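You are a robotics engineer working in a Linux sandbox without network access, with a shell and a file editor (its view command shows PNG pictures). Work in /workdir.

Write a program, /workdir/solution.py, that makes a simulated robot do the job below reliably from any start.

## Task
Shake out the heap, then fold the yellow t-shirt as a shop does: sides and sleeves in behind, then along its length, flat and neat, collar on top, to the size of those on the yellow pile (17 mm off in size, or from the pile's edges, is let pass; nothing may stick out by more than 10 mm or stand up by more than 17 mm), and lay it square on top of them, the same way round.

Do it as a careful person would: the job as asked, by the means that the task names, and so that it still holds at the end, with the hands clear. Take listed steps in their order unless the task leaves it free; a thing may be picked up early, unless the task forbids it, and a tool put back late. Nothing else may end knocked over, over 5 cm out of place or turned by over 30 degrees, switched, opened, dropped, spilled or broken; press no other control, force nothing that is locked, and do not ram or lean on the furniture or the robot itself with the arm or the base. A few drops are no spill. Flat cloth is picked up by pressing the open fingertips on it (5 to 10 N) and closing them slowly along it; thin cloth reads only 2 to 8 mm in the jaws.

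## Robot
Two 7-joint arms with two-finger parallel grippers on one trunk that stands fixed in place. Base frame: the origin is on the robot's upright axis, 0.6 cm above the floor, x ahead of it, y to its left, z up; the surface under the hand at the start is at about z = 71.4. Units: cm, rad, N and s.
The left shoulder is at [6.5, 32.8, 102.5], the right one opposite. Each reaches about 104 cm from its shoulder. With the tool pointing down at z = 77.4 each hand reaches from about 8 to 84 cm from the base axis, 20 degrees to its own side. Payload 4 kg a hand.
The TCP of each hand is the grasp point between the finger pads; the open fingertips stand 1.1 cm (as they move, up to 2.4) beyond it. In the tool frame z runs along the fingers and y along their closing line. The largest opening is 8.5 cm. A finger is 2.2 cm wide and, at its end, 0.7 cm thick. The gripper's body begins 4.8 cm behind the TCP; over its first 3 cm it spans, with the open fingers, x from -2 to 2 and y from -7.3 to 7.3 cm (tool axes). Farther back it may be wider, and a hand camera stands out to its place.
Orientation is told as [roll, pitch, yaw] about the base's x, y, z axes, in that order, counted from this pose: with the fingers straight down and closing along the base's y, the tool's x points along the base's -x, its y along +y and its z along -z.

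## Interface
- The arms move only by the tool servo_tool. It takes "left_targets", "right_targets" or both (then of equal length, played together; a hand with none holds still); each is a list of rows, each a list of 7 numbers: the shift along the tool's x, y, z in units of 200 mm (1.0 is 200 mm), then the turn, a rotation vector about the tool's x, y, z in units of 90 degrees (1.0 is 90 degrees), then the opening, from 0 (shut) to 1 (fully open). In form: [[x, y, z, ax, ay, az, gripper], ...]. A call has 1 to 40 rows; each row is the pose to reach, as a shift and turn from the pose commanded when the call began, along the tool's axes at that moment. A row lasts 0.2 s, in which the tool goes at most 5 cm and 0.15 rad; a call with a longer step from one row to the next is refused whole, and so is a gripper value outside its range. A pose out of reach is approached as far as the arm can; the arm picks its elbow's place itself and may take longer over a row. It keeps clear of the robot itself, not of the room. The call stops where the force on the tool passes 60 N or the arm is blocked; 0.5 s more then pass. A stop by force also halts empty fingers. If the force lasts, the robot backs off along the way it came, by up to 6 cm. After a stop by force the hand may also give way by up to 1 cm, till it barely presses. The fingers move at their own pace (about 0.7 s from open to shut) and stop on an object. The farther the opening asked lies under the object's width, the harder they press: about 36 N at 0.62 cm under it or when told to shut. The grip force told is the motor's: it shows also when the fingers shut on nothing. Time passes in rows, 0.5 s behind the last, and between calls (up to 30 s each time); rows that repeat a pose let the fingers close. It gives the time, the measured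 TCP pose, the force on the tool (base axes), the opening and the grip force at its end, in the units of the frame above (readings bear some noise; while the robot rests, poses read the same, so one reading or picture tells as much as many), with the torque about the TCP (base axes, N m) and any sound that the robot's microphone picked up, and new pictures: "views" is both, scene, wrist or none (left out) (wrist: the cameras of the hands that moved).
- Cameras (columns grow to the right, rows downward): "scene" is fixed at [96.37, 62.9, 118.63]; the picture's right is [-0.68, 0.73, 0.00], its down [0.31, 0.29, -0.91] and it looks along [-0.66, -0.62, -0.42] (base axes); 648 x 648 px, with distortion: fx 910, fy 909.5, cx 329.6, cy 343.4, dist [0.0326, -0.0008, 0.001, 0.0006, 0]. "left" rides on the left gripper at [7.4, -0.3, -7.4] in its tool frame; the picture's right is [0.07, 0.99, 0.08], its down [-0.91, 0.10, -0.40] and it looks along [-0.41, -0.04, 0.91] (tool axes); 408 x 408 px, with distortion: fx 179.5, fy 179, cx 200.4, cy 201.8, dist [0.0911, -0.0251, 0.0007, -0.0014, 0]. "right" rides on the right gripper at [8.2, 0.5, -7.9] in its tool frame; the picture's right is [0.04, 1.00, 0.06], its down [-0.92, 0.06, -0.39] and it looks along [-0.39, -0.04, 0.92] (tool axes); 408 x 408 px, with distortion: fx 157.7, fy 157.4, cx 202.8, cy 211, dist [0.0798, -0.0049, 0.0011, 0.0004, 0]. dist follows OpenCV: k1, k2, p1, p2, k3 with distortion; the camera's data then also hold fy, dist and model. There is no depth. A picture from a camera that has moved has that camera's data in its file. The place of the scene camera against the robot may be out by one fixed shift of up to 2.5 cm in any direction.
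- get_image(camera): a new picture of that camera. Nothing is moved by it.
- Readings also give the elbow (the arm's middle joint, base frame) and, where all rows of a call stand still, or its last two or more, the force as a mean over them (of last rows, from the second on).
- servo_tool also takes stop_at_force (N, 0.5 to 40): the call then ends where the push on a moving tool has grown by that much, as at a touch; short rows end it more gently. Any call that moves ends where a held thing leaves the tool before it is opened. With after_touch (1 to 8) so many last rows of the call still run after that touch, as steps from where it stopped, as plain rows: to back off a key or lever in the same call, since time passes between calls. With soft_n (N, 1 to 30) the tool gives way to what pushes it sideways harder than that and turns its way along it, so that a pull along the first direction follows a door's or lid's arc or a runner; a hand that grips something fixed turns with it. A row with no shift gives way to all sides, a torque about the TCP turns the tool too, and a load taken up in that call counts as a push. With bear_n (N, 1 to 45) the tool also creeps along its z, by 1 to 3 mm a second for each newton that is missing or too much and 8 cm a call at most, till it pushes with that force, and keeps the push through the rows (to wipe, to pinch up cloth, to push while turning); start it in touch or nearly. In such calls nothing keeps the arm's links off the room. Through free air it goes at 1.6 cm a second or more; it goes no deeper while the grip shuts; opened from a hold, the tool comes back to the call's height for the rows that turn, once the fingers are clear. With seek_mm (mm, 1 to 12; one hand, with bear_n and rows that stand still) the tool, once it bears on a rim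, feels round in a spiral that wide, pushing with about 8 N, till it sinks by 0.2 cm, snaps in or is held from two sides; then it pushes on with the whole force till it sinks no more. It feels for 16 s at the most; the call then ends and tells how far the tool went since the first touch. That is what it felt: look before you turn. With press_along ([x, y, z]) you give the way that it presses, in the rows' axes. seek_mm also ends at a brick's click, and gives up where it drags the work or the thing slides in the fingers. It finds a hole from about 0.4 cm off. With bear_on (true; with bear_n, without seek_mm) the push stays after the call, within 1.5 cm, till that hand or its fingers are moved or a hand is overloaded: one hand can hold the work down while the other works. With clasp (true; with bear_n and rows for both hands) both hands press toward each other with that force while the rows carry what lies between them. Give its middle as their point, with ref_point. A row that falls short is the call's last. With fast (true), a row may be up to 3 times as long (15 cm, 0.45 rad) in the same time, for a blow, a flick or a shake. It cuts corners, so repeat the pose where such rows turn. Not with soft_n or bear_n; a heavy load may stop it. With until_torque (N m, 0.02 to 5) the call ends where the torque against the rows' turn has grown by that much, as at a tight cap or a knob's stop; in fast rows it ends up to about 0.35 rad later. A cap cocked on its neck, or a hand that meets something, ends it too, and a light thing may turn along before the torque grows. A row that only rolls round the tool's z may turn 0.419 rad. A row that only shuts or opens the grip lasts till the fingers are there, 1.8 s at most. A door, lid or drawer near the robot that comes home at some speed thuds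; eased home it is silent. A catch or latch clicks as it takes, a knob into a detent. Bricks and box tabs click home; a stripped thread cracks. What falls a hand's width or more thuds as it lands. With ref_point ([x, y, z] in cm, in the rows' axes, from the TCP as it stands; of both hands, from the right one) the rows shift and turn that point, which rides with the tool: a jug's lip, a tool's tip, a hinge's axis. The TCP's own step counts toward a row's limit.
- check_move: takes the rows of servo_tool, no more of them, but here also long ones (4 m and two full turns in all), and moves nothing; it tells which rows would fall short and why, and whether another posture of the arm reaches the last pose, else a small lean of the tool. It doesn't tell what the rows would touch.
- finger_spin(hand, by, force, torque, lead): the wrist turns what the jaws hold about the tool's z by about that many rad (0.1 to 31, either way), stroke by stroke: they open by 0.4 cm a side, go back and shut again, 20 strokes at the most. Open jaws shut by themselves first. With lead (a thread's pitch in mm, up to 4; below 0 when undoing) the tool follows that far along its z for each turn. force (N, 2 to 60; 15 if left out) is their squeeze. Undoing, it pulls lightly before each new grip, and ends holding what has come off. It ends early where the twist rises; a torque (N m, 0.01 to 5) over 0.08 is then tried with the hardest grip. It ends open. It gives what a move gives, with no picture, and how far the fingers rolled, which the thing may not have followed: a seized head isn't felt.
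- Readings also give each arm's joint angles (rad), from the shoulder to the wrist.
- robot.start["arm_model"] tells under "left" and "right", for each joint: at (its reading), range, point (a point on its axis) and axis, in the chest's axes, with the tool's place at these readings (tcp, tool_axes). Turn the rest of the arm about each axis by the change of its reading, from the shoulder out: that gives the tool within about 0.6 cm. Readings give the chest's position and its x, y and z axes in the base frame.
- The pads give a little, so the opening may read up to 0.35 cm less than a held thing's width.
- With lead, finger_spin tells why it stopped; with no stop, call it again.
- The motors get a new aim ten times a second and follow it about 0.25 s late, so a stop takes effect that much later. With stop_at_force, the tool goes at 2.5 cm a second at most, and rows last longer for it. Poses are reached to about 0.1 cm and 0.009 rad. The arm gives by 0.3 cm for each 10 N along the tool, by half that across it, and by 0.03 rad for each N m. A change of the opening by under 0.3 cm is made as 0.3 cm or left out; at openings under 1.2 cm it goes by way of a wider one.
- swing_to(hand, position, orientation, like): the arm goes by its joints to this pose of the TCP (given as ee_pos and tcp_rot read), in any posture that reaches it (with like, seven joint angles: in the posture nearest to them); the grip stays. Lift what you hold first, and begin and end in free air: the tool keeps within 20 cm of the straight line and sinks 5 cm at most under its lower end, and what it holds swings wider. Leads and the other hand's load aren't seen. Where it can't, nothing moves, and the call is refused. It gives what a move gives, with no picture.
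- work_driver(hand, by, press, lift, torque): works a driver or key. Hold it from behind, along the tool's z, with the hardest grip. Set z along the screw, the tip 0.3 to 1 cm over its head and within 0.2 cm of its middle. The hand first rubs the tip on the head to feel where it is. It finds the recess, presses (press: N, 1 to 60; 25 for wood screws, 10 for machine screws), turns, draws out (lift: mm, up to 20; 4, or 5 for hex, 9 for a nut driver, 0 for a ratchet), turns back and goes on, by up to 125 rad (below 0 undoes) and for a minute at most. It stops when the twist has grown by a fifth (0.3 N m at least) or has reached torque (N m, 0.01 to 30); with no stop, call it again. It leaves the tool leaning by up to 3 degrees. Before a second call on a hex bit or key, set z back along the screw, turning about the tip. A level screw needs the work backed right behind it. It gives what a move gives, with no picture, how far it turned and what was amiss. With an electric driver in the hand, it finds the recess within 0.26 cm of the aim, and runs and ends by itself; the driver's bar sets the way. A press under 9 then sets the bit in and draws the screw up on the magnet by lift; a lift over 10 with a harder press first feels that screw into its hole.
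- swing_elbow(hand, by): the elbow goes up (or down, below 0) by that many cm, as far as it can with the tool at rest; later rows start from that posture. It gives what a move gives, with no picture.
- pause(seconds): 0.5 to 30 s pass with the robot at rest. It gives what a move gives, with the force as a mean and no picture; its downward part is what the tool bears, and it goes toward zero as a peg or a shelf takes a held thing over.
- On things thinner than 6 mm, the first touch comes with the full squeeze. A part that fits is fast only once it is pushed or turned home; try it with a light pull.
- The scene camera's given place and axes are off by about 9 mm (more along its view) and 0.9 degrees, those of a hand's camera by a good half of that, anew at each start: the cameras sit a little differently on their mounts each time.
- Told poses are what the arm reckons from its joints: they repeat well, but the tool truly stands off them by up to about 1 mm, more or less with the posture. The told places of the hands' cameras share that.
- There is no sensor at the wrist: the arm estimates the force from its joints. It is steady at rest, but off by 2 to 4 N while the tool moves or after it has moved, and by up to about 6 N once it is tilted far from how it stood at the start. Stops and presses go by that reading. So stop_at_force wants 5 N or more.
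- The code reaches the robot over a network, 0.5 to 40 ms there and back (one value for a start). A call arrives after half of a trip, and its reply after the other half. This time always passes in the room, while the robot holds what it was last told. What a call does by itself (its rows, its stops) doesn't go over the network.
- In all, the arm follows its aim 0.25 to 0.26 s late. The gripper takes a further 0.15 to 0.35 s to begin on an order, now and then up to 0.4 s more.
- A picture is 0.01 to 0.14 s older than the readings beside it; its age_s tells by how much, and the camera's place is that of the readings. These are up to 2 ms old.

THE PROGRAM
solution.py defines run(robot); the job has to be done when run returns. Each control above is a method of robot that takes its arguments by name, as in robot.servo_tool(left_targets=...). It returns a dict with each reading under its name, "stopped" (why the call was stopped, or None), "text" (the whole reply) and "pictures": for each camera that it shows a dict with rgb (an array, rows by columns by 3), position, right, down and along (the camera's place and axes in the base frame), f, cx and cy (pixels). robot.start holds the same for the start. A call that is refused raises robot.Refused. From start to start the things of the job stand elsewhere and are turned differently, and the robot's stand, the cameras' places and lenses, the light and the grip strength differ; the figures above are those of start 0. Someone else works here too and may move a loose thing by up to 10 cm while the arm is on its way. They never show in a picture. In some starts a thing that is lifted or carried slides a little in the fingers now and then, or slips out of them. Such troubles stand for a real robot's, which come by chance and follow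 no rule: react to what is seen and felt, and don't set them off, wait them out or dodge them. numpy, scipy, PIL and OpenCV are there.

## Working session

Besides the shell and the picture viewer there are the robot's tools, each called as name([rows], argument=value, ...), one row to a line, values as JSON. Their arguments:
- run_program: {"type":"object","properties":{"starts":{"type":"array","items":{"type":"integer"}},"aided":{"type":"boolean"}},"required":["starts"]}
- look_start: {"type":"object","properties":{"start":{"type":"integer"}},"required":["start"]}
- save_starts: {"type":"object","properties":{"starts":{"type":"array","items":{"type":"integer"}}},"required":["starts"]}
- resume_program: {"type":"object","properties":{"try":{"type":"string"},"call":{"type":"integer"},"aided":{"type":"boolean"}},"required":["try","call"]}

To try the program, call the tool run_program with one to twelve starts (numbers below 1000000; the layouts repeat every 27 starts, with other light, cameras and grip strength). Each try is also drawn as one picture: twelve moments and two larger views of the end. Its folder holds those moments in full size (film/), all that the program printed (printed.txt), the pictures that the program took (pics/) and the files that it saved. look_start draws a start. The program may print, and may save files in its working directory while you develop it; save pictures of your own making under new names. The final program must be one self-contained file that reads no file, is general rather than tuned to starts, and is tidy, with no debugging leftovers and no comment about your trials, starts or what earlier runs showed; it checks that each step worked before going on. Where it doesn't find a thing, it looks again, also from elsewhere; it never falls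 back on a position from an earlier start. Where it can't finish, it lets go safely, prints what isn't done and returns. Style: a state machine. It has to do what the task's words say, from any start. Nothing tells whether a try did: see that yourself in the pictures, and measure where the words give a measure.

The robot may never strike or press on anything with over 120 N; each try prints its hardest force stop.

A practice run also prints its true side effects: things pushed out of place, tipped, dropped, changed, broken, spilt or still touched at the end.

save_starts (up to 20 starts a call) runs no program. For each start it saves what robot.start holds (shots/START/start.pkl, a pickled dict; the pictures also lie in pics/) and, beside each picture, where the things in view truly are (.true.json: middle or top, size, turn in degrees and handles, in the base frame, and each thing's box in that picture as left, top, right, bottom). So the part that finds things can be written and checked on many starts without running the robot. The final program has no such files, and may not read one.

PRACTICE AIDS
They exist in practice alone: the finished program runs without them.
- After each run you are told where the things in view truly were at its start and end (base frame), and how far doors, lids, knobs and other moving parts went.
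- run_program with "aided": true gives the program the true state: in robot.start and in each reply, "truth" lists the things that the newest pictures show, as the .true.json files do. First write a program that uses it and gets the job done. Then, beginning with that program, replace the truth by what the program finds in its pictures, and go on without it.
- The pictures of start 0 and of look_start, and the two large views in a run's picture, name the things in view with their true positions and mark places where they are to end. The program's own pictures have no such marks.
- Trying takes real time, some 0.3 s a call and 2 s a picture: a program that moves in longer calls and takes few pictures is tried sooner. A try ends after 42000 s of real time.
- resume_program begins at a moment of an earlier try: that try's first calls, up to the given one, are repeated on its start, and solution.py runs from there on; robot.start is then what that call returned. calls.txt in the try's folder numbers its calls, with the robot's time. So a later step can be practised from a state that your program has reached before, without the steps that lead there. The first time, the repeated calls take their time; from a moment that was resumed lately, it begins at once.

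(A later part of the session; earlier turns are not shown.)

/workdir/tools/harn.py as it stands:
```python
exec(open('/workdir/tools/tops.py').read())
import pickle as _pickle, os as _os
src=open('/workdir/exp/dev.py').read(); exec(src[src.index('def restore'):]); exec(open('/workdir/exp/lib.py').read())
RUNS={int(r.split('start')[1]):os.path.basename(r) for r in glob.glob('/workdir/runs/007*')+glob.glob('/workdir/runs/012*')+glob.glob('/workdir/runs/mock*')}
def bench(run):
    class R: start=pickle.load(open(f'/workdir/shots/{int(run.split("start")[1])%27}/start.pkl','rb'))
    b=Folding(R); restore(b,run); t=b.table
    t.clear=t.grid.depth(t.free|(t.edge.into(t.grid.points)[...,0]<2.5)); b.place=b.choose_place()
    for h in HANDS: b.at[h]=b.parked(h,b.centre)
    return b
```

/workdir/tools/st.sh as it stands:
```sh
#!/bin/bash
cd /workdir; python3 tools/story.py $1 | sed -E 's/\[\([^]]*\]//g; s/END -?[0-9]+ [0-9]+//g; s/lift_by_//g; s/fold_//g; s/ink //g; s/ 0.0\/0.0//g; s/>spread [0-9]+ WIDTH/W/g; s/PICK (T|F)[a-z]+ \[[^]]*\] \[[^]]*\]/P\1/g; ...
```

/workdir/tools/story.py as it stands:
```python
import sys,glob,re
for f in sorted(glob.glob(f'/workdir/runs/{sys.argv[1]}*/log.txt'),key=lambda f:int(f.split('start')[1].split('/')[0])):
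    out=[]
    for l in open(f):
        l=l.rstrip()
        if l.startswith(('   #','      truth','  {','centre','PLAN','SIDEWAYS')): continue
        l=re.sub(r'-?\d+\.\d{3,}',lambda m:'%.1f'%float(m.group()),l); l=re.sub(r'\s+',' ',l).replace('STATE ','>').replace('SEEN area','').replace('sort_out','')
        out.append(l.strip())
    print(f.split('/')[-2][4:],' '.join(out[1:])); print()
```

```bash
cd /workdir; python3 tools/finals.py 025 && ./tools/st.sh 025 | sed -E 's/TUCK (\S+ \S+) \[[^]]*\] \[[^]]*\]/\1/g; s/>pick_up [0-9]+ >shake_out/>S/g'
```

```text
start109 > 51 283 hem 0.00 >S 60 W 48.7 > 97 761 hem 0.61 PT >hem 101 > 114 1323 hem 1.00 57.8/5.8 flat 0.79 wings 20.6 up True r2.9 >hem 118 > 131 1384 hem 1.00 flat 0.92 wings 18.7 up False r-0.0 >first_side 135 SIDE 0.9 >second_side 151 STRIP 44.5 16.9 0.6 >length 167 >stack 179 PACKET 21.9 17.0 0.6 >check 200 RESULT [-0.62 0.35] 1.0 22.6 17.9 0.5 0.3 HEIGHT 6.9 8.1 60.0 [-3.18 0.95] >finish 209 DONE True
start112 > 51 280 hem 0.00 10.9/4.2 >S 60 W 42.4 > 95 803 hem 0.58 43.4/8.3 PF >S 104 W 47.8 > 141 748 hem 0.60 10.2/1.4 PT >hem 145 > 158 1233 hem 0.00 >hem 162 > 175 1299 hem 0.79 >hem 179 > 192 1353 hem 1.00 flat 0.89 wings 15.9 up False r0.5 >hem 196 > 209 1365 hem 1.00 flat 0.89 wings 15.9 up False r0.2 >hem 213 > 226 1371 hem 1.00 flat 0.96 wings 16.0 up False r0.0 >hem 230 > 243 1380 hem 1.00 flat 0.86 wings 16.2 up False r0.1 >hem 247 >S 252 W 47.5 > 288 826 hem 0.63 PF >finish 292 DONE False
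start113 POSTURE right [1.0, 0.8, 2.1, 2.0, -0.6, 1.6, -0.3] > 52 264 hem 0.00 >S 61 W 47.1 > 96 986 hem 1.00 20.8/0.4 flat 0.46 wings 22.7 up False r13.1 >hem 100 >change_corners 112 >hem 118 > 131 1430 hem 1.00 flat 0.95 wings 21.1 up False r0.5 >first_side 135 SIDE 0.9 >second_side 151 STRIP 44.1 17.2 0.4 >length 167 >stack 179 PACKET 22.0 18.0 0.4 >check 200 RESULT [-0.46 0.38] 3.1 22.5 19.3 1.7 0.6 HEIGHT 7.0 7.6 65.8 [-3.4 0.76] >tuck_in 209 8.3 10.3 >check 213 RESULT [-0.4 0.39] 2.5 22.3 19.2 1.6 0.6 HEIGHT 7.0 7.6 66.2 [-3.39 0.76] >tuck_in 222 8.5 10.2 >check 226 RESULT [-0.47 0.33] 2.3 22.4 19.2 1.4 0.6 HEIGHT 7.0 7.7 66.0 [-3.4 0.77] >tuck_in 235 6.6 10.2 >check 239 RESULT [-0.47 0.3 ] 2.0 22.4 19.2 1.4 0.5 HEIGHT 7.0 7.6 65.6 [-3.37 0.74] >take_back 248 take_back: the shirt didn't lie neatly on the pile >recover 253 > 258 233 hem 0.00 52.8/0.2 >S 267 shake_out: the cloth slipped out of a hand >recover 270 > 271 450 hem 0.00 2.0/0.1 >S 280 W 49.6 > 317 824 hem 0.81 26.3/6.8 PT >hem 321 > 334 1267 hem 1.00 flat 1.00 wings 17.7 up False r1.5 >hem 338 > 351 1287 hem 1.00 flat 0.99 wings 16.9 up False r0.7 >hem 355 > 368 1297 hem 1.00 flat 0.99 wings 16.8 up False r0.9 >hem 372 > 385 1297 hem 1.00 flat 0.85 wings 16.3 up False r1.3 >hem 389 > 402 1302 hem 1.00 flat 0.85 wings 16.3 up False r1.1 >hem 406 > 419 1288 hem 1.00 flat 0.79 wings 16.3 up False r1.4 >hem 423 >finish 423 DONE False
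start119 > 51 314 hem 0.00 >S 60 W 48.9 > 98 543 hem 0.53 42.4/4.0 PF >S 107 W 50.3 > 144 567 hem 0.47 43.1/4.3 PF >S 153 W 51.0 > 192 1034 hem 0.00 PF >tips 196 W 49.9 > 212 1081 hem 1.00 flat 0.66 wings 22.7 up True r10.6 >hem 216 > 229 1440 hem 1.00 flat 0.96 wings 20.9 up False r-0.2 >first_side 233 SIDE 1.0 >second_side 249 STRIP 43.3 17.0 0.4 >length 265 >stack 277 PACKET 21.4 17.2 0.7 >check 299 RESULT [0.16 0.11] -1.0 22.5 17.5 0.0 0.4 HEIGHT 6.7 7.8 49.6 [-2.92 1.05] >finish 308 DONE True
start120 > 54 336 hem 0.00 >S 63 W 47.4 > 100 920 hem 0.75 PF >tips 104 W 47.0 > 121 1090 hem 0.71 PT >hem 125 > 139 1338 hem 0.76 >hem 143 > 156 1327 hem 0.99 flat 1.00 wings 18.9 up False r0.5 >first_side 160 SIDE 1.0 >second_side 176 STRIP 43.0 17.2 0.3 >length 193 MISSED ['right'] >stack 211 PACKET 23.7 17.8 0.7 stack: the fold isn't neat >recover 218 > 219 379 hem 0.00 >S 228 W 48.6 > 265 829 hem 0.00 PF >tips 269 W 50.7 > 286 1090 hem 1.00 flat 0.62 wings 23.8 up True r9.9 >hem 290 > 303 1377 hem 1.00 flat 1.00 wings 18.4 up False r0.5 >first_side 307 SIDE 0.8 >second_side 323 STRIP 42.5 17.0 1.1 >length 339 >stack 352 PACKET 20.7 17.6 0.5 >check 373 RESULT [-0.22 -0.36] -1.9 23.1 18.8 1.4 1.0 HEIGHT 6.9 8.0 59.6 [-1.92 0.14] >tuck_in 382 4.7 10.4 >check 386 RESULT [-0.2 -0.47] -3.4 23.2 18.6 1.4 0.6 HEIGHT 6.8 8.0 59.4 [-1.94 0.11] >tuck_in 395 4.7 9.9 >check 399 RESULT [-0.11 -0.48] -3.8 23.3 18.5 1.3 0.8 HEIGHT 6.8 8.0 59.2 [-1.91 0.11] >tuck_in 408 4.8 10.0 >check 412 RESULT [-0.14 -0.54] -4.1 23.4 18.5 1.4 0.7 HEIGHT 6.8 8.0 58.6 [-1.96 0.09] >finish 421 DONE False
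start124 > 51 296 hem 0.00 >S 60 W 51.2 > 97 1089 hem 0.00 47.8/6.1 PF >tips 101 W 49.4 > 118 1112 hem 1.00 flat 0.67 wings 24.8 up True r9.9 >hem 122 > 135 1437 hem 1.00 48.0/5.8 flat 0.97 wings 18.0 up True r0.0 >hem 139 >change_corners 151 POSTURE left [-2.5, -0.8, -1.93, 0.59, -0.8, 2.0, 0.1] >hem 156 > 169 1531 hem 1.00 flat 0.98 wings 24.6 up False r-0.4 >first_side 173 SIDE 1.0 >second_side 191 STRIP 44.2 17.1 0.5 >length 207 >stack 221 PACKET 21.8 17.4 0.2 >check 242 RESULT [-0.29 0. ] -0.6 22.9 18.0 0.3 0.4 HEIGHT 7.1 7.8 56.9 [-3.14 0.97] >finish 251 DONE True
start125 > 51 329 hem 0.00 38.3/4.8 >S 60 W 46.5 > 97 942 hem 0.00 PF >tips 101 W 46.0 > 118 1182 hem 1.00 flat 0.71 wings 22.7 up True r8.4 >hem 122 > 135 1467 hem 0.93 flat 1.00 wings 22.0 up False r0.1 >first_side 139 SIDE 1.0 >second_side 155 STRIP 44.6 17.7 0.3 >length 171 >stack 183 PACKET 21.9 18.5 0.6 >check 204 RESULT [ 0.5 -0.17] -0.7 23.8 19.7 1.4 0.7 HEIGHT 6.5 7.5 58.5 [-2.31 1.21] >tuck_in 213 4.9 -10.5 >check 217 RESULT [ 0.43 -0.08] 0.7 23.8 19.5 1.1 0.6 HEIGHT 6.6 7.5 58.4 [-2.31 1.21] >tuck_in 226 -0.8 -10.3 >check 230 RESULT [0.47 0.11] -0.5 23.8 19.1 1.3 1.1 HEIGHT 6.6 7.5 58.6 [-2.3 1.22] >tuck_in 239 4.5 -10.7 >check 243 RESULT [0.53 0.17] 0.2 23.8 19.0 1.0 0.9 HEIGHT 6.6 7.5 58.6 [-2.3 1.28] >take_back 252 take_back: the shirt didn't lie neatly on the pile >recover 257 > 262 231 hem 0.00 41.8/2.8 >S 271 W 46.0 > 307 893 hem 0.00 52.8/8.8 PF >finish 311 DONE False
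start126 > 51 298 hem 0.00 0.8/0.0 >S 60 W 48.0 > 96 1032 hem 1.00 15.8/0.0 flat 0.54 wings 21.6 up False r12.1 >hem 100 >change_corners 112 POSTURE left [-2.63, -0.6, -1.8, 0.8, -0.7, 2.0, 0.2] >hem 117 > 130 1492 hem 1.00 flat 0.95 wings 21.6 up False r-0.4 >first_side 134 SIDE 1.0 >second_side 150 STRIP 44.1 17.0 0.9 >length 166 >stack 178 PACKET 22.0 17.2 0.7 >check 199 RESULT [0.2 0.22] -1.5 23.6 18.0 0.7 0.5 HEIGHT 6.7 7.4 57.8 [-1.9 0.93] >tuck_in 208 7.0 -9.5 >check 212 RESULT [0.2 0.26] -1.1 23.7 18.0 0.7 0.4 HEIGHT 6.8 7.4 57.9 [-1.86 0.93] >finish 221 DONE True
start129 > 54 260 hem 0.00 >S 63 W 44.2 > 98 1030 hem 1.00 flat 0.61 wings 20.1 up True r13.0 >hem 102 > 115 1482 hem 1.00 flat 1.00 wings 23.1 up False r-0.2 >first_side 119 SIDE 1.0 >second_side 135 STRIP 44.4 17.3 0.5 >length 151 >stack 163 PACKET 22.0 18.2 0.6 >check 184 RESULT [-0.03 -0.99] -7.3 23.4 19.7 3.0 0.8 HEIGHT 7.2 7.9 58.0 [-2.56 0.78] >tuck_in 193 6.3 -10.7 >check 197 RESULT [-0.05 -1. ] -7.2 23.4 19.7 3.0 0.8 HEIGHT 7.2 7.9 58.1 [-2.52 0.76] >tuck_in 206 6.3 -10.6 >check 210 RESULT [-0.03 -1.03] -7.4 23.4 19.7 3.0 0.8 HEIGHT 7.2 7.9 57.6 [-2.55 0.74] >tuck_in 219 5.7 -10.6 >check 223 RESULT [-0.05 -0.98] -7.1 23.4 19.7 3.0 0.8 HEIGHT 7.2 7.9 57.7 [-2.55 0.77] >take_back 232 take_back: the shirt didn't lie neatly on the pile >recover 237 > 242 229 hem 0.00 45.5/1.2 >pick_up 246 MISSED ['left'] >shake_out 257 MISSED ['right'] W 41.9 > 298 827 hem 0.60 PF >tips 302 MISSED ['right'] W 41.1 > 324 1121 hem 0.00 52.2/6.9 PT >hem 328 > 341 1243 hem 0.86 >hem 345 > 358 1289 hem 0.97 flat 0.90 wings 19.9 up False r1.8 >hem 362 >change_corners 374 POSTURE left [-2.6, -0.5, -1.6, 0.9, -0.7, 2.0, 0.3] >hem 379 > 392 1469 hem 1.00 flat 1.00 wings 22.1 up False r0.1 >first_side 396 SIDE 1.0 >second_side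 412 STRIP 43.8 17.0 0.7 >length 428 >stack 440 PACKET 21.5 17.3 0.6 >check 461 RESULT [-0.56 -0.23] -2.7 22.3 18.3 0.6 0.5 HEIGHT 7.6 8.7 60.2 [-2.6 0.53] >finish 470 DONE True
start132 > 51 285 hem 0.00 >S 60 W 50.1 > 97 980 hem 1.00 flat 0.49 wings 23.0 up True r13.4 >hem 101 > 114 1511 hem 1.00 51.0/8.2 flat 0.97 wings 24.4 up True r-0.1 >hem 118 >change_corners 130 >hem 134 > 147 1492 hem 1.00 flat 1.00 wings 20.8 up False r-0.2 >first_side 151 SIDE 1.0 >second_side 169 STRIP 44.3 16.7 0.5 >length 185 >stack 197 PACKET 21.7 16.9 0.3 >check 218 RESULT [-0.22 0.16] -1.7 23.2 17.7 0.3 0.6 HEIGHT 7.3 7.9 58.0 [-2.36 1.45] >tuck_in 227 7.3 -9.5 >check 231 RESULT [-0.18 0.19] -1.0 23.2 17.6 0.2 0.5 HEIGHT 7.3 7.9 57.6 [-2.34 1.43] >tuck_in 240 5.0 9.3 >check 244 RESULT [-0.19 0.15] -1.5 23.2 17.6 0.3 0.5 HEIGHT 7.3 7.9 57.8 [-2.36 1.42] >finish 253 DONE True
start134 > 51 236 hem 0.00 >S 60 W 50.2 > 97 1009 hem 0.76 PT >hem 101 > 114 1385 hem 0.99 51.4/3.2 flat 0.68 wings 20.4 up True r0.3 >hem 118 >change_corners 130 >hem 134 > 147 1437 hem 1.00 flat 0.98 wings 20.5 up False r0.1 >first_side 151 SIDE 1.0 >second_side 167 STRIP 44.3 17.3 0.5 >length 183 MISSED ['right'] >stack 201 PACKET 21.7 17.6 0.6 >check 222 RESULT [-0.18 0.72] 3.5 22.7 18.9 1.8 0.7 HEIGHT 6.8 7.4 59.7 [-2.78 0.04] >tuck_in 231 4.5 10.1 >check 235 RESULT [-0.18 0.63] 2.8 22.8 18.8 1.3 0.4 HEIGHT 6.8 7.3 59.8 [-2.77 0.01] >take_back 244 take_back: the shirt didn't lie neatly on the pile >recover 249 > 254 323 hem 0.00 57.9/4.6 >S 263 W 49.1 > 299 856 hem 0.00 49.3/5.4 PF >finish 303 DONE False
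```

View /workdir/view/a.png

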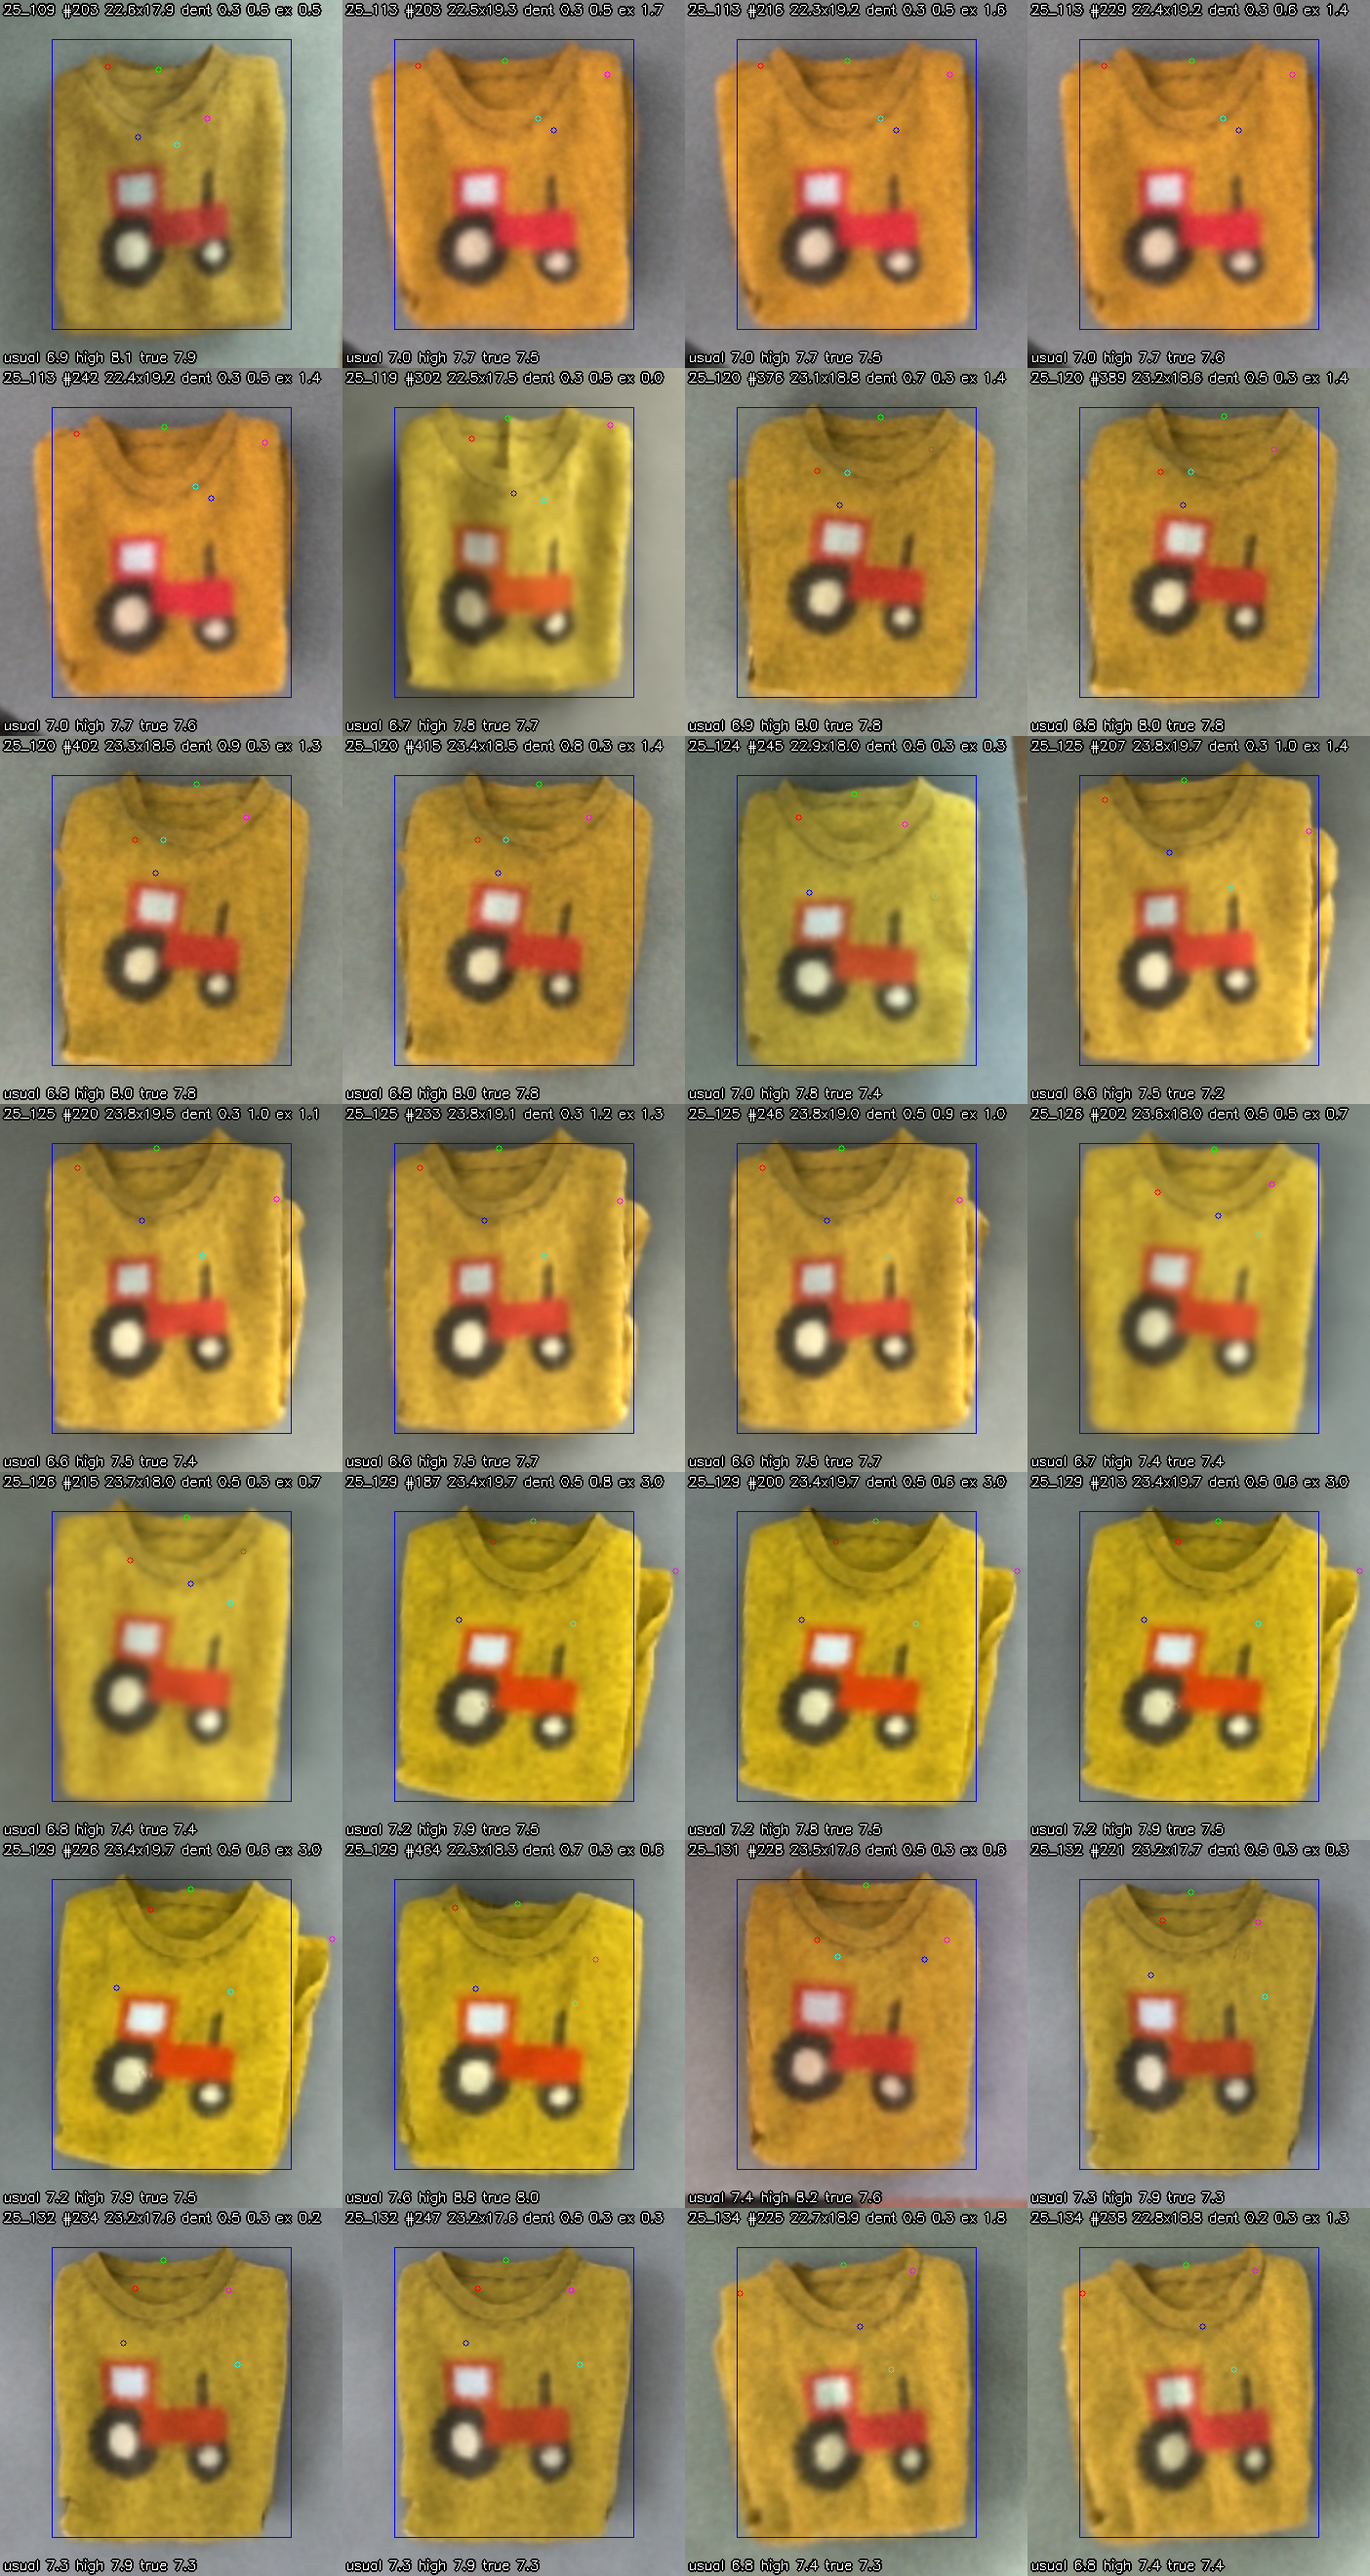

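```bash
cd /workdir && wc -l src/*.py exp/*.py && cat mk.sh && cat exp/lib.py exp/f2.py exp/dev.py
```

```text
   281 src/a_motion.py
   323 src/b_vision.py
   129 src/c_shirt.py
   185 src/m_bench.py
   230 src/n_hands.py
   502 src/s_states.py
    46 exp/base.py
    56 exp/dev.py
    18 exp/e1.py
    48 exp/e2.py
    36 exp/e3.py
    74 exp/e4.py
    83 exp/e5.py
    16 exp/e6.py
     2 exp/e7.py
     5 exp/f1.py
     2 exp/f2.py
    25 exp/lib.py
     2 exp/r.py
  2063 total
#!/bin/bash
cd /workdir; cat src/[a-y]_*.py exp/dev.py exp/lib.py exp/$1.py > solution.py; python3 tools/lint.py solution.py; date

V=dict(seconds=500,patience=1200,tuck=0.2,troubles=12,in2=3.6,bite2=3.2,short=1.7,land2=1.9,wide4=1.07,aside4=4.9,bite4=3.0,thick4=.5,end4=8.1,land4=1.8,up4=((3, 7, 0.2), (10, 16, 0.4), (17, 25, 0.5)),down4=((-15, 23, 0.5), (-15, 19.0, 0.5), (-3, 13, 0.65), (4, 6, 0.85)),tol=0,stop=0)
def is_mock(b): return type(b.robot._r).__name__=='Mock'
def snap(b):
    if not is_mock(b): b.robot.get_image(camera='scene')
def profile(B,F,xs):
    o=F.into(B.outline); return [(x,round(float(o[abs(o[:,0]-x)<1,1].min()),1),round(float(o[abs(o[:,0]-x)<1,1].max()),1)) for x in xs if (abs(o[:,0]-x)<1).any()]
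def save_survey(b,heap):
    E=b.table.edge
    print('centre',b.centre,E.into(b.centre),'z',b.z,'pile',b.pile.origin,np.degrees(b.pile.angle),b.pile_z,'place',E.into(b.place.origin),np.degrees(wrap(b.place.angle-np.pi-E.angle)))
    _pickle.dump(dict(z=b.z,pile_z=b.pile_z,pile=vars(b.pile),centre=b.centre,eye={h:vars(e) for h,e in b.eye.items()},edge=vars(E),heap=heap,top=b.table.top,room=b.table.room),open('survey.pkl','wb'))
def mark(b,state):
    print('STATE',state.__name__,b.robot.n)
    if state.__name__=='fold_first_side' and V['stop']: V['troubles']=0
    _pickle.dump(dict(state=state.__name__,shirt=b.shirt and (b.shirt.origin,b.shirt.angle),laid=b.laid and (b.laid.origin,b.laid.angle),corners=b.corners,shaken=b.shaken,face_up=b.face_up),open(f's{b.robot.n:03d}.pkl','wb'))
    if is_mock(b): b.robot._r.state(b,state.__name__)
def resumed(robot,run,call,sv=None):
    b=Folding(Spy(robot)); restore(b,sv or run); t=b.table
    t.clear=t.grid.depth(t.free|(t.edge.into(t.grid.points)[...,0]<2.5)); b.place=b.choose_place()
    _os.system(f'cp /workdir/runs/{sv or run}/survey.pkl .')
    S=_pickle.load(open(f'/workdir/runs/{run}/s{call:03d}.pkl','rb')) if call else dict(state='sort_out',shirt=None,laid=[],sides=[],shaken=True)
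    b.shirt=S['shirt'] and Frame(*S['shirt']); b.laid,b.shaken=Frame(*S['laid']) if 'corners' in S and S['laid'] else None,S['shaken']; b.corners=S.get('corners'); S['state']=S['state'].replace('fold_side','fold_first_side').replace('smooth_sleeves','fold_first_side').replace('draw_from_edge','stack'); b.face_up=S.get('face_up',True)
    if b.laid and np.allclose(b.laid.origin,b.place.origin): b.laid=b.place
    if S['state'] not in('sort_out','stack','check','draw_from_edge'): b.look(None if S['state'] not in('fold_second_side','fold_length') else b.shirt.out((21,0)),height=.9 if S['state']=='fold_length' else .4)
    return b,getattr(b,S['state'])
def main(robot):
    print(" ",V); b=Folding(Spy(robot)); b.work(b.survey); print('DONE',b.done)

import time as _time, pickle as _pickle
np.set_printoptions(precision=2, suppress=True, linewidth=160)
import builtins as _b, traceback as _tb
_LOG=None
def print(*a,**k):
    global _LOG
    if _LOG is None: _LOG=open('log.txt','w')
    k['file']=_LOG; k['flush']=True; _b.print(*a,**k)
class Spy:
    """development wrapper: logs calls and keeps pictures"""
    def __init__(s, robot):
        s._r=robot; s.start=robot.start; s.Refused=robot.Refused; s.n=0; s.t0=_time.time(); s.last=robot.start; s.truth=None
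        if 'left_ee_pos' not in s.start:
            o=s.pause(seconds=.5); s.start={**s.start,**o}
        s._truth(s.start)
    def _truth(s,o):
        for t in o.get('truth') or []:
            if t['name']=='yellow t-shirt': s.truth=t; return t
    def __getattr__(s,name):
        f=getattr(s._r,name)
        def call(**kw):
            try: o=f(**kw)
            except s.Refused as e:
                print(f'   #{s.n}+ {name} REFUSED {e}',flush=True); raise
            s.n+=1
            extra={k:v for k,v in kw.items() if not k.endswith('targets') and k not in('like','orientation','position')}
            n=[k[0]+str(len(v)) for k,v in kw.items() if k.endswith('targets')]
            line=f"   #{s.n} {name} {' '.join(n)} {extra or ''} t={o.get('time','')} real={_time.time()-s.t0:.0f}"
            if 'left_ee_pos' in o:
                s.last=o
                for h in HANDS:
                    if h+'_targets' in kw or kw.get('hand')==h or name=='pause':
                        line+=f" | {h[0]} {o[h+'_ee_pos']} F{o[h+'_contact_force']} o={o[h+'_opening']}"
            odd=[l for l in o['text'].split('\n') if not l.startswith(('time','left_','right_','chest','taken')) and 'joints allow' not in l]
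            print(line,*[l[:230] for l in odd],flush=True)
            if o.get('pictures'):
                t=s._truth(o)
                if t: print('      truth',t['own_corners'],'neck',t['neck'],'open',t['lies_open'],'top',t['top_z'],{k:v for k,v in t.items() if k not in('name','centre','corners','top_z','own_corners','lies_open','neck','box')} or '')
                _pickle.dump({'pictures':o['pictures'],'truth':o.get('truth'),'state':{k:v for k,v in s.last.items() if k not in('pictures','truth')}},open(f'c{s.n:03d}.pkl','wb'))
            return o
        return call
def run(robot):
    try: main(robot)
    except Exception as e:
        print(_tb.format_exc()); _b.print('EXC',repr(e)[:150])
        if type(robot).__name__=='Mock': raise

import os as _os
def start_number():
    d=_os.getcwd(); return int(d.rsplit('start',1)[1]) if 'start' in d else int(_os.environ['START'])
def restore(b,run):
    S=_pickle.load(open(f'/workdir/runs/{run}/survey.pkl','rb'))
    for h in HANDS: vars(b.eye[h]).update(S['eye'][h])
    b.z,b.pile_z,b.centre=S['z'],S['pile_z'],S['centre']; b.pile=Frame(S['pile']['origin'],S['pile']['angle'])
    t=b.table=object.__new__(Table); t.grid=Grid(S['heap'],(130,130),.5); t.top,t.room=S['top'],S['room']; t.free=t.room>0; t.edge=Frame(S['edge']['origin'],S['edge']['angle'])
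```

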